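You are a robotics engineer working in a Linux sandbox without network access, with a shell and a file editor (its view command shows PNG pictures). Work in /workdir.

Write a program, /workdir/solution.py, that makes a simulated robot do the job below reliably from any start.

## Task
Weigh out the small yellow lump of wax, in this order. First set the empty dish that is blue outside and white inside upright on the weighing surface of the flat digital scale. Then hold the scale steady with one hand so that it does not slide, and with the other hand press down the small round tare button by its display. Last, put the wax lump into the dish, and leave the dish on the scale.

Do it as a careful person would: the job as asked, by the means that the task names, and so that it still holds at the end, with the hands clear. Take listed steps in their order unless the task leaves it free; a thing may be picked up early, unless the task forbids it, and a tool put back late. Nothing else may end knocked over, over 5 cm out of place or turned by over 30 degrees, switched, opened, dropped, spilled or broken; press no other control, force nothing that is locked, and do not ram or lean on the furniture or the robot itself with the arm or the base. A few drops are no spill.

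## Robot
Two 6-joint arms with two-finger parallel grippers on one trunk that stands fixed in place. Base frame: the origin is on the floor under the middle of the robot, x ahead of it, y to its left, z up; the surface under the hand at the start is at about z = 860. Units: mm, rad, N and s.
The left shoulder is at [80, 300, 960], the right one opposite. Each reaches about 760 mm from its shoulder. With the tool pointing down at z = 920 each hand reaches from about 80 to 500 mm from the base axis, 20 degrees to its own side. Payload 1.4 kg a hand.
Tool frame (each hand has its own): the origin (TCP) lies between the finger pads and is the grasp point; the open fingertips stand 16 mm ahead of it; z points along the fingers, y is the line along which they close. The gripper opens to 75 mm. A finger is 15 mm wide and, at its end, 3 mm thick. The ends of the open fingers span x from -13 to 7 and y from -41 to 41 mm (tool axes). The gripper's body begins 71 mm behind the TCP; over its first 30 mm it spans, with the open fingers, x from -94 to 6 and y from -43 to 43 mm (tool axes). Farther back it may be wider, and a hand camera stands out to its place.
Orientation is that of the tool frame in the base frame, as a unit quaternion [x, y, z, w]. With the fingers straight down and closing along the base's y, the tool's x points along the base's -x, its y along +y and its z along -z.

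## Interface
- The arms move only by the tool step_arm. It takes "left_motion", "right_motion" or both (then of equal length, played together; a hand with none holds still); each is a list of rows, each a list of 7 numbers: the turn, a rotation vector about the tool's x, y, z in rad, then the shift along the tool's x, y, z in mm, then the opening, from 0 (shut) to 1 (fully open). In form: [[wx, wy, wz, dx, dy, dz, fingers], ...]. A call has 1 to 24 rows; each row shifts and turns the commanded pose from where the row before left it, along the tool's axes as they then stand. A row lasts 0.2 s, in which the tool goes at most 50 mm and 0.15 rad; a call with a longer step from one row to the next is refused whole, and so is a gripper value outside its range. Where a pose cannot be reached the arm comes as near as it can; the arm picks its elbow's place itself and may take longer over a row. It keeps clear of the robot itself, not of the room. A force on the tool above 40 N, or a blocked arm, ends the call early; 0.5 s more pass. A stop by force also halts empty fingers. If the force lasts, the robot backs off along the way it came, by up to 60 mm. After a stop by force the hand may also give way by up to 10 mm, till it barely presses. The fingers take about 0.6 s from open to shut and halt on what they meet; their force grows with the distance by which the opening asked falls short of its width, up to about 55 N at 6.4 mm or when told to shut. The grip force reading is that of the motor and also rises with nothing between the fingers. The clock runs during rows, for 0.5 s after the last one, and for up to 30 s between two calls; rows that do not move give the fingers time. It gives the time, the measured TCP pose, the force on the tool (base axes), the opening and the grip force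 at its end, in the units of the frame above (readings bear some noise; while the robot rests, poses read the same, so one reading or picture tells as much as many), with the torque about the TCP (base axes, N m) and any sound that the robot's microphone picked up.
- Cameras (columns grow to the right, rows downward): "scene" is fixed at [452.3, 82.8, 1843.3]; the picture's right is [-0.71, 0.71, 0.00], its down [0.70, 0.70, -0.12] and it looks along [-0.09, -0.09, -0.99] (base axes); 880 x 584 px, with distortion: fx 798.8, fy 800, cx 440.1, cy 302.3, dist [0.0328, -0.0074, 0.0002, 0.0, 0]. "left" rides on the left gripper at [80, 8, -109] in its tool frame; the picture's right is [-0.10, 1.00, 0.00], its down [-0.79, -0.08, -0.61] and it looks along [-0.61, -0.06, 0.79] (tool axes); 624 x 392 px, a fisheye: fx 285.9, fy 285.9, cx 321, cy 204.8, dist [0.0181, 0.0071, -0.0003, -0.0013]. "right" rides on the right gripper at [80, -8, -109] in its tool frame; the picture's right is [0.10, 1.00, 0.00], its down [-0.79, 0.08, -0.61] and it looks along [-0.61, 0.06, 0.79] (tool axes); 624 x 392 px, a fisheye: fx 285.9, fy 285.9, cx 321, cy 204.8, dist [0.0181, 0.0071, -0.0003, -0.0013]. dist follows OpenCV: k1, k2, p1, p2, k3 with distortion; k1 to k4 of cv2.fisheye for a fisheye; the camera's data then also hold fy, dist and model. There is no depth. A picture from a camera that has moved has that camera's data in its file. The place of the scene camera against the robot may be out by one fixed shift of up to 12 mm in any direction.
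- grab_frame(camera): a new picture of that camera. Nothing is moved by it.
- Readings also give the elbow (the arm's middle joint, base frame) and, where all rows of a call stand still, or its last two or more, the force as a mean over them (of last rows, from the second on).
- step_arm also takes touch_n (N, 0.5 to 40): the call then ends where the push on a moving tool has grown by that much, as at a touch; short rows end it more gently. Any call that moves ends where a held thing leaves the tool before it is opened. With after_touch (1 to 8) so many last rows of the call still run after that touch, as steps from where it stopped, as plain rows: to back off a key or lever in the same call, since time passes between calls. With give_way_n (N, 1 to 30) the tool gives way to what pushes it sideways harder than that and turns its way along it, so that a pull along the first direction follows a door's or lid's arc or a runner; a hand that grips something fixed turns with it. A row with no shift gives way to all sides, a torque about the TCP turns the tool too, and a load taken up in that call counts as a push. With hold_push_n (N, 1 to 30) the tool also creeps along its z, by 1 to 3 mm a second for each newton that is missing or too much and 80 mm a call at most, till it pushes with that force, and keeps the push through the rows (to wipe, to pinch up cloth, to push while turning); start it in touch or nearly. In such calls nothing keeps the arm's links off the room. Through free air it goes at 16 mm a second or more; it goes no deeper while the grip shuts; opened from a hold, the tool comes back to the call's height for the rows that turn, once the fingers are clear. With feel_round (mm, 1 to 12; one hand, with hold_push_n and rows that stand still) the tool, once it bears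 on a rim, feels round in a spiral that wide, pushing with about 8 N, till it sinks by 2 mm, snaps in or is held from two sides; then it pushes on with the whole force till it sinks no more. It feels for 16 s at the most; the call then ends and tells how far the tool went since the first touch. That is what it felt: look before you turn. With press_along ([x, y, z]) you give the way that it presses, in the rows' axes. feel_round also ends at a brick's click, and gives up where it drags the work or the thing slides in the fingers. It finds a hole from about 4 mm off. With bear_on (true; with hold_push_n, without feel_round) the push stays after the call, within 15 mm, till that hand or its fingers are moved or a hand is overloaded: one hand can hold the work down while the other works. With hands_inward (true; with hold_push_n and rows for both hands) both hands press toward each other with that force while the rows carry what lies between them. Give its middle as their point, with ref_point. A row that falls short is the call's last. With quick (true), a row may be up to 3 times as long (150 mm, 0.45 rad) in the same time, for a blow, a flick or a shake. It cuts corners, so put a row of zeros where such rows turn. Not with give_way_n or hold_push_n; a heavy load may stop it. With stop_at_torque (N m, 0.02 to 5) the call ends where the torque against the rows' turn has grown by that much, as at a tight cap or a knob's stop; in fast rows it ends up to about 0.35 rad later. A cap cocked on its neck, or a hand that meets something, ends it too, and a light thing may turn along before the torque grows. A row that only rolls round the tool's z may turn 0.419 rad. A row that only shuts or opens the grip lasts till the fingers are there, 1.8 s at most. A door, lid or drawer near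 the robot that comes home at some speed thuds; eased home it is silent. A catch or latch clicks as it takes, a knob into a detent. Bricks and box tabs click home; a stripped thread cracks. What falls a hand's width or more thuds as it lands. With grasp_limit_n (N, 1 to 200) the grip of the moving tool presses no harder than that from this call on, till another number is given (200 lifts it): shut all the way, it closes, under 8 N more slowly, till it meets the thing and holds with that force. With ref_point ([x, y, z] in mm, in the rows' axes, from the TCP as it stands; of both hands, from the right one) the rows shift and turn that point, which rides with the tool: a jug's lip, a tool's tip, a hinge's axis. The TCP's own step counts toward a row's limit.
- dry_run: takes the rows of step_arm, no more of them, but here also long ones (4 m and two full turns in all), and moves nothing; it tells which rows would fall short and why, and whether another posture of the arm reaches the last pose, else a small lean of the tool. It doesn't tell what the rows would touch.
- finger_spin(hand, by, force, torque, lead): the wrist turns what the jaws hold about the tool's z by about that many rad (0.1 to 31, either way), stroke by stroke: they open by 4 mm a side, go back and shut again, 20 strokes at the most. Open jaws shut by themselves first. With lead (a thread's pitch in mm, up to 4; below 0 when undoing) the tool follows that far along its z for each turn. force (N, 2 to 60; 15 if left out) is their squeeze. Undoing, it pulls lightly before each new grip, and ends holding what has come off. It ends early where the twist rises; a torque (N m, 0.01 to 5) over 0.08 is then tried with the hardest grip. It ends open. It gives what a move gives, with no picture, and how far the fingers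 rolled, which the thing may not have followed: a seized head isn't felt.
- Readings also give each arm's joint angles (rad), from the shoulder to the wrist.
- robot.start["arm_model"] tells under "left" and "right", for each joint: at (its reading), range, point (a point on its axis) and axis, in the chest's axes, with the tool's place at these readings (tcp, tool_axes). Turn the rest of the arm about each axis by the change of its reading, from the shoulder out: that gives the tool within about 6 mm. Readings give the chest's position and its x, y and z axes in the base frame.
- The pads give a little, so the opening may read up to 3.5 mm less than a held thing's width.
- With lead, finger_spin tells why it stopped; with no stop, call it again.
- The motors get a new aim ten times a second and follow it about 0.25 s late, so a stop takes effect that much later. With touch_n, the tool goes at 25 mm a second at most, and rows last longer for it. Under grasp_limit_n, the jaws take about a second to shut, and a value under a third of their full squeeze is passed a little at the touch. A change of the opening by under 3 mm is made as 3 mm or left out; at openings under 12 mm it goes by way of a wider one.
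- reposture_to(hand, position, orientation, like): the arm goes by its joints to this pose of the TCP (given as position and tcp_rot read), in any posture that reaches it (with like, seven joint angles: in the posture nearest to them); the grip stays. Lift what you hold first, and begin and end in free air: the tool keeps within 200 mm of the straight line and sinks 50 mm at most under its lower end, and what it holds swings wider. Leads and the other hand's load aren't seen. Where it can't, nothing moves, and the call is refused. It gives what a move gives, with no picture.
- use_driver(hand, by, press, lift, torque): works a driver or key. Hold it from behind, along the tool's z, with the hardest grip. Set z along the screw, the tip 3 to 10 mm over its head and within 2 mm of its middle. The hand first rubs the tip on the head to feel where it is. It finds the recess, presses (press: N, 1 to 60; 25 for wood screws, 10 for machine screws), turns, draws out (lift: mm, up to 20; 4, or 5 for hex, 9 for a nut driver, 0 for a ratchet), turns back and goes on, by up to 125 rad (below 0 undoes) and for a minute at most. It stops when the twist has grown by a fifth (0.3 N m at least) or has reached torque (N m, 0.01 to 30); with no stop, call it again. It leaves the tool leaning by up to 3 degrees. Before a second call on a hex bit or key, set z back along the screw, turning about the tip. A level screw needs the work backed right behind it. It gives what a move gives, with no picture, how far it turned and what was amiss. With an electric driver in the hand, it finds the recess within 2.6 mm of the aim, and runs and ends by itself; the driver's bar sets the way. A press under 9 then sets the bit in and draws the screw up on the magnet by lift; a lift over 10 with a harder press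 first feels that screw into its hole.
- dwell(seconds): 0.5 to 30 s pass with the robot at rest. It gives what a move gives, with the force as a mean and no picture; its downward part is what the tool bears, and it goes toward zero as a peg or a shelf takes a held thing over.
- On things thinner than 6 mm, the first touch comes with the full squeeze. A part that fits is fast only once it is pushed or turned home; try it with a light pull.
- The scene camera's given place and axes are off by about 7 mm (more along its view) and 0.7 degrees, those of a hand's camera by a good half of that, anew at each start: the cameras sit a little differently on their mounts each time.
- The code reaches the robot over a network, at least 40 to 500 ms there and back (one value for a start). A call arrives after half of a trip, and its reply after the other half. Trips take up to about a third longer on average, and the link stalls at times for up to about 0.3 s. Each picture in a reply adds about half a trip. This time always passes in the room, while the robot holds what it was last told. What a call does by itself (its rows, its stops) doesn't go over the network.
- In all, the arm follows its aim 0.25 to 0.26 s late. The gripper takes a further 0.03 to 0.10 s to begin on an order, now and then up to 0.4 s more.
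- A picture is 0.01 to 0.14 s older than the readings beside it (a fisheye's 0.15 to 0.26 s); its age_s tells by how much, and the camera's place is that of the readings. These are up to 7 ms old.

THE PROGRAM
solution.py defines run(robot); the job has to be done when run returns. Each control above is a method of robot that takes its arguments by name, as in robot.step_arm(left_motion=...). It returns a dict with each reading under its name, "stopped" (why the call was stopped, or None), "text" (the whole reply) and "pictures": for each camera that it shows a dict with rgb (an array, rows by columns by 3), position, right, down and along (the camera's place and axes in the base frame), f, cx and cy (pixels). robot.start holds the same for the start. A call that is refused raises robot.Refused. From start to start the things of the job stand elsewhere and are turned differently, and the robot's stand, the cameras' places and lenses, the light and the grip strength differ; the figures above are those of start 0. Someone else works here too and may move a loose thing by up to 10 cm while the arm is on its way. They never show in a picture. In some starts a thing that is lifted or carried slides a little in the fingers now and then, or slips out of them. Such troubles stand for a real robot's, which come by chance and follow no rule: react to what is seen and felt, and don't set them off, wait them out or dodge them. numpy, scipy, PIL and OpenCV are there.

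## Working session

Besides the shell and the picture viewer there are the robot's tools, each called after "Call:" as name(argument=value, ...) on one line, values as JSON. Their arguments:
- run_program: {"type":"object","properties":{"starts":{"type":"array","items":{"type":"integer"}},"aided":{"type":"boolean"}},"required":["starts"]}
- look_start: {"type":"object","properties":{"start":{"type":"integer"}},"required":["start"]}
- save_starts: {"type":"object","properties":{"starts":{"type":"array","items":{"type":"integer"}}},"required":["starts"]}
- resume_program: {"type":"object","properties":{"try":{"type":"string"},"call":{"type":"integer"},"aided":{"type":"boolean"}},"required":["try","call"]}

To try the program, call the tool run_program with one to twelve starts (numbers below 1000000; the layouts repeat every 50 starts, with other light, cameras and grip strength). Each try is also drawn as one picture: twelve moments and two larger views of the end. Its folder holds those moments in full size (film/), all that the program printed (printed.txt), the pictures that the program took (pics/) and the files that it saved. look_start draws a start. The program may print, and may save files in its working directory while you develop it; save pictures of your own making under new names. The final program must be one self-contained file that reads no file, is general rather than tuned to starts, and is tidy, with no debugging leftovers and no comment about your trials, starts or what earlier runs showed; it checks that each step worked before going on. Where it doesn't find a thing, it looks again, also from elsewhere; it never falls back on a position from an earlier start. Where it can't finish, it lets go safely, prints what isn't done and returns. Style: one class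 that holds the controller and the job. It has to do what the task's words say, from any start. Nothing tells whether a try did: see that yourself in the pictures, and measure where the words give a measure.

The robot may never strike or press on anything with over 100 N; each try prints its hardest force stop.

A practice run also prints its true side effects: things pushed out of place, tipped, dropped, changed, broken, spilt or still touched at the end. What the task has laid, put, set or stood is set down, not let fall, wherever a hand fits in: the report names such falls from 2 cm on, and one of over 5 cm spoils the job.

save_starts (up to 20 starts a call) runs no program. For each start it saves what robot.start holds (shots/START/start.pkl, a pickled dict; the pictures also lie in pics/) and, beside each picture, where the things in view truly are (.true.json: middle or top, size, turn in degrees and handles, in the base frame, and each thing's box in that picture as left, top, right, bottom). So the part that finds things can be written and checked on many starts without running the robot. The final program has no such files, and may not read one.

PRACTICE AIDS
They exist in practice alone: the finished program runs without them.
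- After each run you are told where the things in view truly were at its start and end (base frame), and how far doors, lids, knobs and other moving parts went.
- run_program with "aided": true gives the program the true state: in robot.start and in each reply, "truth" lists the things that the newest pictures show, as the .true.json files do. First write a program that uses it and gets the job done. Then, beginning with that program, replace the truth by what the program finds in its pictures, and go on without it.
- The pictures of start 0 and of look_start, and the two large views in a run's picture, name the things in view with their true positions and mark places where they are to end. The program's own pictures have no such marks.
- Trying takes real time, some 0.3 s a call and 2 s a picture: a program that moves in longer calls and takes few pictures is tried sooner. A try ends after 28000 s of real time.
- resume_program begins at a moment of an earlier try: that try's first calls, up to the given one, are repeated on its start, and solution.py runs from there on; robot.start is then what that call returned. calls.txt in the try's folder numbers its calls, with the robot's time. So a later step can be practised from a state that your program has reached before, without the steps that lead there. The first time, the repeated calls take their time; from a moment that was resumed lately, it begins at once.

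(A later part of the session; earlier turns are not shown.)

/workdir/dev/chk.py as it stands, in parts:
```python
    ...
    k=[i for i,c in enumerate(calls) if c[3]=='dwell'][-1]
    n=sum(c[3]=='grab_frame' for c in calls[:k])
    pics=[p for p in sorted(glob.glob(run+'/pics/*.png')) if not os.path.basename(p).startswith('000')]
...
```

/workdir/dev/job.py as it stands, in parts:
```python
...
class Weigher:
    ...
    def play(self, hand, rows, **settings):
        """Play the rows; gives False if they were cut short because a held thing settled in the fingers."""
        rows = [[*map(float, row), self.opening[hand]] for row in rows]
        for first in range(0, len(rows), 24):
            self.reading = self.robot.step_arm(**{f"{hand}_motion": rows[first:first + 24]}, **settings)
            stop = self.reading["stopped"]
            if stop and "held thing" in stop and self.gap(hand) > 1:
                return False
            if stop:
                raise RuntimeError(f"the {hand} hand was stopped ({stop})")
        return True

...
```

Call:
run_program(starts=[1000,1001,1002,1003,1004,1005,1006,1007,1008,1009,1010,1011])

```text
start 1000: the program ran to its end; ended at 197 s after 85 calls; force stops 0; side effects: none; picture: runs/047_start1000/film.png
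truly, at the start (base frame, mm): weighing dish middle [492.0, 168.0, 875.0], turned 171.0 degrees; pigment scale pan top [518.0, -23.0, 878.0], turned -95.0 degrees; pigment scale middle [500.0, -21.0, 869.0], turned -95.0 degrees; pigment scale tare button middle [409.0, -68.0, 879.0], slid to -0.0 (shut 0.0, open 2.0); wax lump middle [504.0, -311.0, 865.0], turned -34.0 degrees; white tissue middle [747.0, -174.0, 861.0], its own corners [[718.0, -100.0, 861.0], [677.0, -212.0, 860.0], [775.0, -248.0, 860.0], [816.0, -136.0, 862.0]], 100% lying open; pigment spoon middle [750.0, 325.0, 867.0], turned 5.0 degrees; lilac tissue middle [749.0, -153.0, 860.0], its own corners [[727.0, -76.0, 860.0], [676.0, -184.0, 860.0], [771.0, -229.0, 860.0], [822.0, -121.0, 860.0]], 100% lying open; recipe card middle [480.0, -680.0, 860.0], its own corners [[438.0, -619.0, 860.0], [447.0, -746.0, 860.0], [522.0, -741.0, 860.0], [513.0, -614.0, 860.0]], 100% lying open; batch stamp middle [630.0, -620.0, 899.0], turned -90.0 degrees; birch painting panel middle [780.0, -420.0, 869.0], turned -94.0 degrees; navy jar lid middle [784.0, 181.0, 865.0], turned -90.0 degrees; granite grinding slab middle [765.0, 485.0, 870.0], turned -87.0 degrees; red-stained jar lid middle [747.0, 63.0, 865.0], turned 90.0 degrees; pencil middle [771.0, -92.0, 863.0], turned 157.0 degrees
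truly, at the end (base frame, mm): weighing dish middle [528.0, -28.0, 893.0], turned 153.0 degrees; pigment scale pan top [518.0, -23.0, 878.0], turned -95.0 degrees; pigment scale middle [500.0, -21.0, 869.0], turned -95.0 degrees; pigment scale tare button middle [409.0, -68.0, 879.0], slid to -0.0 (shut 0.0, open 2.0); wax lump middle [527.0, -29.0, 891.0], turned -57.0 degrees; recipe card middle [480.0, -680.0, 860.0], its own corners [[438.0, -619.0, 860.0], [447.0, -746.0, 860.0], [522.0, -741.0, 860.0], [513.0, -614.0, 860.0]], 100% lying open; batch stamp middle [630.0, -620.0, 899.0], turned -90.0 degrees; ink pad middle [530.0, -850.0, 868.0], turned -90.0 degrees; porcelain muller middle [685.0, 660.0, 911.0], turned -90.0 degrees
truly, parts that move: pigment scale tare button slides from 0 (shut) to 2 (open) mm: -0 at the start, -0 to 2 on the way, -0 at the end
The wax is weighed out.

start 1001: the program ran to its end; ended at 223 s after 96 calls; force stops 0; side effects: none; picture: runs/047_start1001/film.png
truly, at the start (base frame, mm): weighing dish middle [650.0, 117.0, 875.0], turned 4.0 degrees; pigment scale pan top [563.0, -110.0, 878.0], turned -112.0 degrees; pigment scale middle [546.0, -103.0, 869.0], turned -112.0 degrees; pigment scale tare button middle [446.0, -121.0, 879.0], slid to -0.0 (shut 0.0, open 2.0); wax lump middle [539.0, -276.0, 865.0], turned 64.0 degrees; white tissue middle [797.0, -224.0, 861.0], its own corners [[768.0, -150.0, 861.0], [727.0, -262.0, 860.0], [825.0, -298.0, 860.0], [866.0, -186.0, 862.0]], 100% lying open; lilac tissue middle [799.0, -203.0, 860.0], its own corners [[777.0, -126.0, 860.0], [726.0, -234.0, 860.0], [821.0, -279.0, 860.0], [872.0, -171.0, 860.0]], 100% lying open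; pigment spoon middle [800.0, 275.0, 867.0], turned 5.0 degrees; granite grinding slab middle [815.0, 435.0, 870.0], turned -87.0 degrees
truly, at the end (base frame, mm): weighing dish middle [551.0, -103.0, 893.0], turned -46.0 degrees; pigment scale pan top [563.0, -110.0, 878.0], turned -112.0 degrees; pigment scale middle [546.0, -103.0, 869.0], turned -112.0 degrees; pigment scale tare button middle [446.0, -121.0, 879.0], slid to -0.0 (shut 0.0, open 2.0); wax lump middle [555.0, -99.0, 891.0], turned -15.0 degrees; recipe card middle [530.0, -730.0, 860.0], its own corners [[488.0, -669.0, 860.0], [497.0, -796.0, 860.0], [572.0, -791.0, 860.0], [563.0, -664.0, 860.0]], 100% lying open; batch stamp middle [680.0, -670.0, 899.0], turned -90.0 degrees
truly, parts that move: pigment scale tare button slides from 0 (shut) to 2 (open) mm: -0 at the start, -0 to 2 on the way, -0 at the end
Trouble: a thing was moved as the hand came near.
The wax is weighed out.

start 1002: the program ran to its end; ended at 200 s after 87 calls; force stops 0; side effects: none; picture: runs/047_start1002/film.png
truly, at the start (base frame, mm): weighing dish middle [685.0, 192.0, 875.0], turned 83.0 degrees; pigment scale pan top [612.0, -34.0, 878.0], turned -55.0 degrees; pigment scale middle [597.0, -44.0, 869.0], turned -55.0 degrees; pigment scale tare button middle [559.0, -139.0, 879.0], slid to -0.0 (shut 0.0, open 2.0); wax lump middle [510.0, -244.0, 865.0], turned 166.0 degrees
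truly, at the end (base frame, mm): weighing dish middle [613.0, -41.0, 893.0], turned 54.0 degrees; pigment scale pan top [612.0, -34.0, 878.0], turned -54.0 degrees; pigment scale middle [597.0, -44.0, 869.0], turned -54.0 degrees; pigment scale tare button middle [559.0, -139.0, 879.0], slid to -0.0 (shut 0.0, open 2.0); wax lump middle [622.0, -37.0, 891.0], turned 111.0 degrees; recipe card middle [580.0, -730.0, 860.0], its own corners [[538.0, -669.0, 860.0], [547.0, -796.0, 860.0], [622.0, -791.0, 860.0], [613.0, -664.0, 860.0]], 100% lying open; mortar middle [636.0, 760.0, 905.0], turned -60.0 degrees
truly, parts that move: pigment scale tare button slides from 0 (shut) to 2 (open) mm: -0 at the start, -0 to 2 on the way, -0 at the end; right hot plate heat dial turns from 210 (shut) to 0 (open) degrees: 210 at the start, 210 to 210 on the way, 210 at the end
The wax is weighed out.

start 1003: the program ran to its end; ended at 192 s after 84 calls; force stops 0; side effects: none; picture: runs/047_start1003/film.png
truly, at the start (base frame, mm): weighing dish middle [603.0, 134.0, 875.0], turned 89.0 degrees; pigment scale pan top [566.0, -66.0, 878.0], turned -89.0 degrees; pigment scale middle [548.0, -66.0, 869.0], turned -89.0 degrees; pigment scale tare button middle [463.0, -122.0, 879.0], slid to -0.0 (shut 0.0, open 2.0); wax lump middle [479.0, -275.0, 865.0], turned 179.0 degrees; recipe card middle [530.0, -680.0, 860.0], its own corners [[488.0, -619.0, 860.0], [497.0, -746.0, 860.0], [572.0, -741.0, 860.0], [563.0, -614.0, 860.0]], 100% lying open; white tissue middle [797.0, -174.0, 861.0], its own corners [[768.0, -100.0, 861.0], [727.0, -212.0, 860.0], [825.0, -248.0, 860.0], [866.0, -136.0, 862.0]], 100% lying open; pigment spoon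 middle [800.0, 325.0, 867.0], turned 5.0 degrees; batch stamp middle [680.0, -620.0, 899.0], turned -90.0 degrees; lilac tissue middle [799.0, -153.0, 860.0], its own corners [[777.0, -76.0, 860.0], [726.0, -184.0, 860.0], [821.0, -229.0, 860.0], [872.0, -121.0, 860.0]], 100% lying open; birch painting panel middle [830.0, -420.0, 869.0], turned -94.0 degrees
truly, at the end (base frame, mm): weighing dish middle [580.0, -71.0, 893.0], turned 70.0 degrees; pigment scale pan top [566.0, -66.0, 878.0], turned -89.0 degrees; pigment scale middle [548.0, -66.0, 869.0], turned -89.0 degrees; pigment scale tare button middle [463.0, -122.0, 879.0], slid to -0.0 (shut 0.0, open 2.0); wax lump middle [580.0, -69.0, 891.0], turned -171.0 degrees; recipe card middle [530.0, -680.0, 860.0], its own corners [[488.0, -619.0, 860.0], [497.0, -746.0, 860.0], [572.0, -741.0, 860.0], [563.0, -614.0, 860.0]], 100% lying open; pestle middle [557.0, 829.0, 954.0], turned -34.0 degrees; mortar middle [586.0, 810.0, 905.0], turned -60.0 degrees
truly, parts that move: pigment scale tare button slides from 0 (shut) to 2 (open) mm: -0 at the start, -0 to 2 on the way, -0 at the end
The wax is weighed out.

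start 1004: the program ran to its end; ended at 218 s after 79 calls; force stops 0; side effects: none; picture: runs/047_start1004/film.png
truly, at the start (base frame, mm): weighing dish middle [572.0, 181.0, 875.0], turned -1.0 degrees; pigment scale pan top [546.0, -24.0, 878.0], turned -101.0 degrees; pigment scale middle [528.0, -21.0, 869.0], turned -101.0 degrees; pigment scale tare button middle [433.0, -58.0, 879.0], slid to -0.0 (shut 0.0, open 2.0); wax lump middle [450.0, -206.0, 865.0], turned -44.0 degrees; white tissue middle [747.0, -224.0, 861.0], its own corners [[718.0, -150.0, 861.0], [677.0, -262.0, 860.0], [775.0, -298.0, 860.0], [816.0, -186.0, 862.0]], 100% lying open; lilac tissue middle [749.0, -203.0, 860.0], its own corners [[727.0, -126.0, 860.0], [676.0, -234.0, 860.0], [771.0, -279.0, 860.0], [822.0, -171.0, 860.0]], 100% lying open; pigment spoon middle [750.0, 275.0, 867.0], turned 5.0 degrees; granite grinding slab middle [765.0, 435.0, 870.0], turned -87.0 degrees; pencil middle [771.0, -142.0, 863.0], turned 157.0 degrees; birch painting panel middle [780.0, -470.0, 869.0], turned -94.0 degrees; porcelain muller middle [685.0, 610.0, 911.0], turned -90.0 degrees; navy jar lid middle [784.0, 131.0, 865.0], turned -90.0 degrees; batch stamp middle [630.0, -670.0, 899.0], turned -90.0 degrees; recipe card middle [480.0, -730.0, 860.0], its own corners [[438.0, -669.0, 860.0], [447.0, -796.0, 860.0], [522.0, -791.0, 860.0], [513.0, -664.0, 860.0]], 100% lying open; red pigment jar middle [782.0, -83.0, 917.0], turned -90.0 degrees
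truly, at the end (base frame, mm): weighing dish middle [555.0, -35.0, 893.0], turned -16.0 degrees; pigment scale pan top [546.0, -25.0, 878.0], turned -101.0 degrees; pigment scale middle [528.0, -21.0, 869.0], turned -101.0 degrees; pigment scale tare button middle [433.0, -59.0, 879.0], slid to -0.0 (shut 0.0, open 2.0); wax lump middle [556.0, -34.0, 891.0], turned -10.0 degrees; recipe card middle [480.0, -730.0, 860.0], its own corners [[438.0, -669.0, 860.0], [447.0, -796.0, 860.0], [522.0, -791.0, 860.0], [513.0, -664.0, 860.0]], 100% lying open; batch stamp middle [630.0, -670.0, 899.0], turned -90.0 degrees; porcelain muller middle [685.0, 610.0, 911.0], turned -90.0 degrees; ink pad middle [530.0, -900.0, 868.0], turned -90.0 degrees
truly, parts that move: pigment scale tare button slides from 0 (shut) to 2 (open) mm: -0 at the start, -0 to 2 on the way, -0 at the end
The wax is weighed out.

start 1005: the program ran to its end; ended at 224 s after 83 calls; force stops 0; side effects: none; picture: runs/047_start1005/film.png
truly, at the start (base frame, mm): weighing dish middle [483.0, 162.0, 875.0], turned 133.0 degrees; pigment scale pan top [524.0, -119.0, 878.0], turned -76.0 degrees; pigment scale middle [507.0, -123.0, 869.0], turned -76.0 degrees; pigment scale tare button middle [437.0, -197.0, 879.0], slid to -0.0 (shut 0.0, open 2.0); wax lump middle [436.0, -369.0, 865.0], turned -91.0 degrees; white tissue middle [747.0, -274.0, 861.0], its own corners [[718.0, -200.0, 861.0], [677.0, -312.0, 860.0], [775.0, -348.0, 860.0], [816.0, -236.0, 862.0]], 100% lying open; lilac tissue middle [749.0, -253.0, 860.0], its own corners [[727.0, -176.0, 860.0], [676.0, -284.0, 860.0], [771.0, -329.0, 860.0], [822.0, -221.0, 860.0]], 100% lying open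; granite grinding slab middle [765.0, 385.0, 870.0], turned -87.0 degrees; pigment spoon middle [750.0, 225.0, 867.0], turned 5.0 degrees; porcelain muller middle [685.0, 560.0, 911.0], turned -90.0 degrees; pencil middle [771.0, -192.0, 863.0], turned 157.0 degrees; red pigment jar middle [782.0, -133.0, 917.0], turned -90.0 degrees; mortar middle [536.0, 710.0, 905.0], turned -60.0 degrees; red-stained jar lid middle [747.0, -37.0, 865.0], turned 90.0 degrees; birch painting panel middle [780.0, -520.0, 869.0], turned -94.0 degrees; navy jar lid middle [784.0, 81.0, 865.0], turned -90.0 degrees
truly, at the end (base frame, mm): weighing dish middle [533.0, -123.0, 893.0], turned 112.0 degrees; pigment scale pan top [525.0, -119.0, 878.0], turned -76.0 degrees; pigment scale middle [507.0, -123.0, 869.0], turned -76.0 degrees; pigment scale tare button middle [437.0, -198.0, 879.0], slid to -0.0 (shut 0.0, open 2.0); wax lump middle [533.0, -122.0, 891.0], turned -56.0 degrees; pestle middle [507.0, 729.0, 954.0], turned -34.0 degrees; mortar middle [536.0, 710.0, 905.0], turned -60.0 degrees; recipe card middle [480.0, -780.0, 860.0], its own corners [[438.0, -719.0, 860.0], [447.0, -846.0, 860.0], [522.0, -841.0, 860.0], [513.0, -714.0, 860.0]], 100% lying open; porcelain muller middle [685.0, 560.0, 911.0], turned -90.0 degrees; batch stamp middle [630.0, -720.0, 899.0], turned -90.0 degrees
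truly, parts that move: pigment scale tare button slides from 0 (shut) to 2 (open) mm: -0 at the start, -0 to 2 on the way, -0 at the end
The wax is weighed out.

start 1006: the program ran to its end; ended at 195 s after 80 calls; force stops 0; side effects: none; picture: runs/047_start1006/film.png
truly, at the start (base frame, mm): weighing dish middle [437.0, 244.0, 875.0], turned -24.0 degrees; pigment scale pan top [496.0, -20.0, 878.0], turned -101.0 degrees; pigment scale middle [478.0, -17.0, 869.0], turned -101.0 degrees; pigment scale tare button middle [383.0, -55.0, 879.0], slid to -0.0 (shut 0.0, open 2.0); wax lump middle [599.0, -236.0, 865.0], turned 153.0 degrees; white tissue middle [747.0, -174.0, 861.0], its own corners [[718.0, -100.0, 861.0], [677.0, -212.0, 860.0], [775.0, -248.0, 860.0], [816.0, -136.0, 862.0]], 100% lying open; lilac tissue middle [749.0, -153.0, 860.0], its own corners [[727.0, -76.0, 860.0], [676.0, -184.0, 860.0], [771.0, -229.0, 860.0], [822.0, -121.0, 860.0]], 100% lying open; recipe card middle [480.0, -680.0, 860.0], its own corners [[438.0, -619.0, 860.0], [447.0, -746.0, 860.0], [522.0, -741.0, 860.0], [513.0, -614.0, 860.0]], 100% lying open; batch stamp middle [630.0, -620.0, 899.0], turned -90.0 degrees; birch painting panel middle [780.0, -420.0, 869.0], turned -94.0 degrees; pencil middle [771.0, -92.0, 863.0], turned 157.0 degrees
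truly, at the end (base frame, mm): weighing dish middle [512.0, -16.0, 893.0], turned -47.0 degrees; pigment scale pan top [496.0, -21.0, 878.0], turned -101.0 degrees; pigment scale middle [478.0, -17.0, 869.0], turned -101.0 degrees; pigment scale tare button middle [383.0, -55.0, 879.0], slid to -0.0 (shut 0.0, open 2.0); wax lump middle [520.0, -12.0, 891.0], turned 74.0 degrees; recipe card middle [480.0, -680.0, 860.0], its own corners [[438.0, -619.0, 860.0], [447.0, -746.0, 860.0], [522.0, -741.0, 860.0], [513.0, -614.0, 860.0]], 100% lying open; mortar middle [536.0, 810.0, 905.0], turned -60.0 degrees; ink pad middle [530.0, -850.0, 868.0], turned -90.0 degrees; porcelain muller middle [685.0, 660.0, 911.0], turned -90.0 degrees
truly, parts that move: pigment scale tare button slides from 0 (shut) to 2 (open) mm: -0 at the start, -0 to 2 on the way, -0 at the end
The wax is weighed out.

start 1007: the program ran to its end; ended at 236 s after 85 calls; force stops 0; side effects: none; picture: runs/047_start1007/film.png
truly, at the start (base frame, mm): weighing dish middle [485.0, 156.0, 875.0], turned -168.0 degrees; pigment scale pan top [583.0, -17.0, 878.0], turned -81.0 degrees; pigment scale middle [565.0, -20.0, 869.0], turned -81.0 degrees; pigment scale tare button middle [488.0, -87.0, 879.0], slid to -0.0 (shut 0.0, open 2.0); wax lump middle [481.0, -244.0, 865.0], turned -105.0 degrees; recipe card middle [530.0, -680.0, 860.0], its own corners [[488.0, -619.0, 860.0], [497.0, -746.0, 860.0], [572.0, -741.0, 860.0], [563.0, -614.0, 860.0]], 100% lying open; white tissue middle [797.0, -174.0, 861.0], its own corners [[768.0, -100.0, 861.0], [727.0, -212.0, 860.0], [825.0, -248.0, 860.0], [866.0, -136.0, 862.0]], 100% lying open; pigment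 spoon middle [800.0, 325.0, 867.0], turned 5.0 degrees; batch stamp middle [680.0, -620.0, 899.0], turned -90.0 degrees; lilac tissue middle [799.0, -153.0, 860.0], its own corners [[777.0, -76.0, 860.0], [726.0, -184.0, 860.0], [821.0, -229.0, 860.0], [872.0, -121.0, 860.0]], 100% lying open
truly, at the end (base frame, mm): weighing dish middle [591.0, -14.0, 893.0], turned 177.0 degrees; pigment scale pan top [583.0, -17.0, 878.0], turned -81.0 degrees; pigment scale middle [565.0, -20.0, 869.0], turned -81.0 degrees; pigment scale tare button middle [488.0, -87.0, 879.0], slid to -0.0 (shut 0.0, open 2.0); wax lump middle [590.0, -12.0, 891.0], turned -91.0 degrees; recipe card middle [530.0, -680.0, 860.0], its own corners [[488.0, -619.0, 860.0], [497.0, -746.0, 860.0], [572.0, -741.0, 860.0], [563.0, -614.0, 860.0]], 100% lying open; batch stamp middle [680.0, -620.0, 899.0], turned -90.0 degrees; ink pad middle [580.0, -850.0, 868.0], turned -90.0 degrees
truly, parts that move: pigment scale tare button slides from 0 (shut) to 2 (open) mm: -0 at the start, -0 to 2 on the way, -0 at the end
The wax is weighed out.

start 1008: the program ran to its end; ended at 256 s after 112 calls; force stops 0; side effects: none; picture: runs/047_start1008/film.png
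truly, at the start (base frame, mm): weighing dish middle [510.0, 272.0, 875.0], turned -105.0 degrees; pigment scale pan top [617.0, 9.0, 878.0], turned -95.0 degrees; pigment scale middle [599.0, 10.0, 869.0], turned -95.0 degrees; pigment scale tare button middle [509.0, -38.0, 879.0], slid to -0.0 (shut 0.0, open 2.0); wax lump middle [671.0, -196.0, 865.0], turned 53.0 degrees; pestle middle [557.0, 829.0, 954.0], turned -34.0 degrees; mortar middle [586.0, 810.0, 905.0], turned -60.0 degrees; recipe card middle [530.0, -680.0, 860.0], its own corners [[488.0, -619.0, 860.0], [497.0, -746.0, 860.0], [572.0, -741.0, 860.0], [563.0, -614.0, 860.0]], 100% lying open; white tissue middle [797.0, -174.0, 861.0], its own corners [[768.0, -100.0, 861.0], [727.0, -212.0, 860.0], [825.0, -248.0, 860.0], [866.0, -136.0, 862.0]], 100% lying open; batch stamp middle [680.0, -620.0, 899.0], turned -90.0 degrees; lilac tissue middle [799.0, -153.0, 860.0], its own corners [[777.0, -76.0, 860.0], [726.0, -184.0, 860.0], [821.0, -229.0, 860.0], [872.0, -121.0, 860.0]], 100% lying open; porcelain muller middle [735.0, 660.0, 911.0], turned -90.0 degrees; birch painting panel middle [830.0, -420.0, 869.0], turned -94.0 degrees
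truly, at the end (base frame, mm): weighing dish middle [628.0, 4.0, 893.0], turned -124.0 degrees; pigment scale pan top [617.0, 8.0, 878.0], turned -95.0 degrees; pigment scale middle [599.0, 10.0, 869.0], turned -95.0 degrees; pigment scale tare button middle [509.0, -38.0, 879.0], slid to -0.0 (shut 0.0, open 2.0); wax lump middle [634.0, 5.0, 891.0], turned 176.0 degrees; recipe card middle [530.0, -680.0, 860.0], its own corners [[488.0, -619.0, 860.0], [497.0, -746.0, 860.0], [572.0, -741.0, 860.0], [563.0, -614.0, 860.0]], 100% lying open; batch stamp middle [680.0, -620.0, 899.0], turned -90.0 degrees; ink pad middle [580.0, -850.0, 868.0], turned -90.0 degrees
truly, parts that move: pigment scale tare button slides from 0 (shut) to 2 (open) mm: -0 at the start, -0 to 2 on the way, -0 at the end
Trouble: the right hand was stopped (stopped in row 3 (right hand): the held thing left the tool; the commanded pose is now the measured one).
The wax is weighed out.

start 1009: the program ran to its end; ended at 250 s after 97 calls; force stops 0; side effects: none; picture: runs/047_start1009/film.png
truly, at the start (base frame, mm): weighing dish middle [661.0, 196.0, 875.0], turned -151.0 degrees; pigment scale pan top [513.0, -2.0, 878.0], turned -55.0 degrees; pigment scale middle [498.0, -12.0, 869.0], turned -55.0 degrees; pigment scale tare button middle [460.0, -107.0, 879.0], slid to -0.0 (shut 0.0, open 2.0); wax lump middle [458.0, -293.0, 865.0], turned -103.0 degrees; white tissue middle [747.0, -174.0, 861.0], its own corners [[718.0, -100.0, 861.0], [677.0, -212.0, 860.0], [775.0, -248.0, 860.0], [816.0, -136.0, 862.0]], 100% lying open; pigment spoon middle [750.0, 325.0, 867.0], turned 5.0 degrees; lilac tissue middle [749.0, -153.0, 860.0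], its own corners [[727.0, -76.0, 860.0], [676.0, -184.0, 860.0], [771.0, -229.0, 860.0], [822.0, -121.0, 860.0]], 100% lying open; recipe card middle [480.0, -680.0, 860.0], its own corners [[438.0, -619.0, 860.0], [447.0, -746.0, 860.0], [522.0, -741.0, 860.0], [513.0, -614.0, 860.0]], 100% lying open; batch stamp middle [630.0, -620.0, 899.0], turned -90.0 degrees; birch painting panel middle [780.0, -420.0, 869.0], turned -94.0 degrees; navy jar lid middle [784.0, 181.0, 865.0], turned -90.0 degrees; granite grinding slab middle [765.0, 485.0, 870.0], turned -87.0 degrees; red-stained jar lid middle [747.0, 63.0, 865.0], turned 90.0 degrees; pencil middle [771.0, -92.0, 863.0], turned 157.0 degrees
truly, at the end (base frame, mm): weighing dish middle [511.0, 0.0, 893.0], turned 170.0 degrees; pigment scale pan top [513.0, -2.0, 878.0], turned -54.0 degrees; pigment scale middle [498.0, -12.0, 869.0], turned -54.0 degrees; pigment scale tare button middle [460.0, -107.0, 879.0], slid to -0.0 (shut 0.0, open 2.0); wax lump middle [512.0, 1.0, 891.0], turned -68.0 degrees; recipe card middle [480.0, -680.0, 860.0], its own corners [[438.0, -619.0, 860.0], [447.0, -746.0, 860.0], [522.0, -741.0, 860.0], [513.0, -614.0, 860.0]], 100% lying open; batch stamp middle [630.0, -620.0, 899.0], turned -90.0 degrees; ink pad middle [530.0, -850.0, 868.0], turned -90.0 degrees
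truly, parts that move: pigment scale tare button slides from 0 (shut) to 2 (open) mm: -0 at the start, -0 to 2 on the way, -0 at the end
Trouble: a thing was moved as the hand came near.
The wax is weighed out.

start 1010: the program ran to its end; ended at 258 s after 100 calls; force stops 0; side effects: none; picture: runs/047_start1010/film.png
truly, at the start (base frame, mm): weighing dish middle [656.0, 178.0, 875.0], turned -46.0 degrees; pigment scale pan top [563.0, -39.0, 878.0], turned -94.0 degrees; pigment scale middle [545.0, -38.0, 869.0], turned -94.0 degrees; pigment scale tare button middle [455.0, -87.0, 879.0], slid to -0.0 (shut 0.0, open 2.0); wax lump middle [534.0, -157.0, 865.0], turned 159.0 degrees; white tissue middle [747.0, -224.0, 861.0], its own corners [[718.0, -150.0, 861.0], [677.0, -262.0, 860.0], [775.0, -298.0, 860.0], [816.0, -186.0, 862.0]], 100% lying open; lilac tissue middle [749.0, -203.0, 860.0], its own corners [[727.0, -126.0, 860.0], [676.0, -234.0, 860.0], [771.0, -279.0, 860.0], [822.0, -171.0, 860.0]], 100% lying open; pigment spoon middle [750.0, 275.0, 867.0], turned 5.0 degrees; granite grinding slab middle [765.0, 435.0, 870.0], turned -87.0 degrees; pencil middle [771.0, -142.0, 863.0], turned 157.0 degrees; birch painting panel middle [780.0, -470.0, 869.0], turned -94.0 degrees; porcelain muller middle [685.0, 610.0, 911.0], turned -90.0 degrees; navy jar lid middle [784.0, 131.0, 865.0], turned -90.0 degrees; batch stamp middle [630.0, -670.0, 899.0], turned -90.0 degrees; recipe card middle [480.0, -730.0, 860.0], its own corners [[438.0, -669.0, 860.0], [447.0, -796.0, 860.0], [522.0, -791.0, 860.0], [513.0, -664.0, 860.0]], 100% lying open; red pigment jar middle [782.0, -83.0, 917.0], turned -90.0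 degrees
truly, at the end (base frame, mm): weighing dish middle [566.0, -38.0, 893.0], turned -88.0 degrees; pigment scale pan top [563.0, -39.0, 878.0], turned -94.0 degrees; pigment scale middle [545.0, -38.0, 869.0], turned -94.0 degrees; pigment scale tare button middle [455.0, -87.0, 879.0], slid to -0.0 (shut 0.0, open 2.0); wax lump middle [570.0, -36.0, 891.0], turned -87.0 degrees; recipe card middle [480.0, -730.0, 860.0], its own corners [[438.0, -669.0, 860.0], [447.0, -796.0, 860.0], [522.0, -791.0, 860.0], [513.0, -664.0, 860.0]], 100% lying open; pestle middle [507.0, 779.0, 954.0], turned -34.0 degrees; mortar middle [536.0, 760.0, 905.0], turned -60.0 degrees; batch stamp middle [630.0, -670.0, 899.0], turned -90.0 degrees; porcelain muller middle [685.0, 610.0, 911.0], turned -90.0 degrees; ink pad middle [530.0, -900.0, 868.0], turned -90.0 degrees
truly, parts that move: pigment scale tare button slides from 0 (shut) to 2 (open) mm: -0 at the start, -0 to 2 on the way, -0 at the end
Trouble: a thing was moved as the hand came near.
The wax is weighed out.

start 1011: the program ran to its end; ended at 201 s after 81 calls; force stops 0; side effects: none; picture: runs/047_start1011/film.png
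truly, at the start (base frame, mm): weighing dish middle [606.0, 182.0, 875.0], turned 166.0 degrees; pigment scale pan top [603.0, -96.0, 878.0], turned -106.0 degrees; pigment scale middle [586.0, -91.0, 869.0], turned -106.0 degrees; pigment scale tare button middle [488.0, -120.0, 879.0], slid to -0.0 (shut 0.0, open 2.0); wax lump middle [545.0, -278.0, 865.0], turned -53.0 degrees; white tissue middle [797.0, -274.0, 861.0], its own corners [[768.0, -200.0, 861.0], [727.0, -312.0, 860.0], [825.0, -348.0, 860.0], [866.0, -236.0, 862.0]], 100% lying open; lilac tissue middle [799.0, -253.0, 860.0], its own corners [[777.0, -176.0, 860.0], [726.0, -284.0, 860.0], [821.0, -329.0, 860.0], [872.0, -221.0, 860.0]], 100% lying open; porcelain muller middle [735.0, 560.0, 911.0], turned -90.0 degrees; granite grinding slab middle [815.0, 385.0, 870.0], turned -87.0 degrees; pigment spoon middle [800.0, 225.0, 867.0], turned 5.0 degrees; pencil middle [821.0, -192.0, 863.0], turned 157.0 degrees
truly, at the end (base frame, mm): weighing dish middle [598.0, -94.0, 893.0], turned 128.0 degrees; pigment scale pan top [603.0, -96.0, 878.0], turned -106.0 degrees; pigment scale middle [586.0, -91.0, 869.0], turned -106.0 degrees; pigment scale tare button middle [488.0, -120.0, 879.0], slid to -0.0 (shut 0.0, open 2.0); wax lump middle [605.0, -90.0, 891.0], turned -141.0 degrees; pestle middle [557.0, 729.0, 954.0], turned -34.0 degrees; mortar middle [586.0, 710.0, 905.0], turned -60.0 degrees; recipe card middle [530.0, -780.0, 860.0], its own corners [[488.0, -719.0, 860.0], [497.0, -846.0, 860.0], [572.0, -841.0, 860.0], [563.0, -714.0, 860.0]], 100% lying open; porcelain muller middle [735.0, 560.0, 911.0], turned -90.0 degrees
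truly, parts that move: pigment scale tare button slides from 0 (shut) to 2 (open) mm: -0 at the start, -0 to 2 on the way, -0 at the end
The wax is weighed out.
```

```bash
cd /workdir; cat dev/chk.py; python3 dev/chk.py 047 0 6 out.png; python3 dev/chk.py 047 6 12 out2.png; grep -n . runs/047_start1008/calls.txt | sed -n 60,100p | tr '\n' ';' | sed 's/step_arm/s/g; s/grab_frame/LOOK/g; s/[0-9]*://g'; ls runs/047_start1008/pics | grep png | tr '\n' ' '
```

```text
import sys,glob,re,os,cv2,numpy as np
rows=[]
runs=sorted(glob.glob('runs/'+sys.argv[1]+'*'))[int(sys.argv[2]):int(sys.argv[3])]
for run in runs:
    calls=[l.split() for l in open(run+'/calls.txt')]
    k=[i for i,c in enumerate(calls) if c[3]=='dwell'][-1]
    n=sum(c[3]=='grab_frame' for c in calls[:k])
    pics=[p for p in sorted(glob.glob(run+'/pics/*.png')) if not os.path.basename(p).startswith('000')]
    scenes=[p for p in pics if 'scene' in p]
    before=[p for p in pics[:n] if 'scene' in p][-1]
    after=[p for p in pics[n:] if 'scene' in p][0]
    t=float(calls[k][1])
    film=min(glob.glob(run+'/film/*.png'),key=lambda p:abs(int(re.search(r'_(\d+)s',p)[1])-(t-4)))
    ims=[]
    for p in (before,pics[n-1],film,scenes[-1]):
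        im=cv2.resize(cv2.imread(p),(480,310),interpolation=cv2.INTER_AREA)
        cv2.putText(im,run.split('_')[-1]+' '+os.path.basename(p)+(' press %.0f'%(t-4) if p==film else ''),(4,16),0,0.5,(0,0,255),2)
        ims.append(im)
    rows.append(np.hstack(ims))
cv2.imwrite('viz/'+sys.argv[4],np.vstack(rows))
60 153.3 s s;61 153.4 s LOOK;62 155.4 s s;63 159.1 s s;64 160.9 s s;65 161.0 s LOOK;66 162.8 s s;67 164.2 s s;68 165.9 s s;69 169.5 s s;70 171.3 s s;71 171.5 s LOOK;72 174.1 s s;73 176.2 s s;74 181.7 s s;75 181.8 s LOOK;76 188.2 s s;77 193.5 s s;78 193.6 s LOOK;79 195.6 s s;80 195.7 s LOOK;81 197.7 s s;82 201.3 s s;83 203.3 s s;84 203.5 s LOOK;85 205.2 s s;86 206.7 s s;87 208.1 s s;88 209.6 s s;89 213.2 s s;90 215.3 s s;91 215.4 s LOOK;92 217.8 s s;93 219.2 s s;94 220.7 s s;95 222.1 s s;96 223.8 s s;97 226.0 s s;98 228.3 s s;99 230.0 s s;100 231.9 s s;000_left.png 000_right.png 000_scene.png 007_scene.png 013_left.png 016_left.png 020_left.png 030_left.png 039_scene.png 045_left.png 047_left.png 056_right.png 058_right.png 075_scene.png 079_right.png 081_right.png 086_right.png 093_right.png 098_scene.png 102_right.png 104_right.png 108_right.png 116_right.png 129_right.png 131_right.png 140_scene.png 
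```

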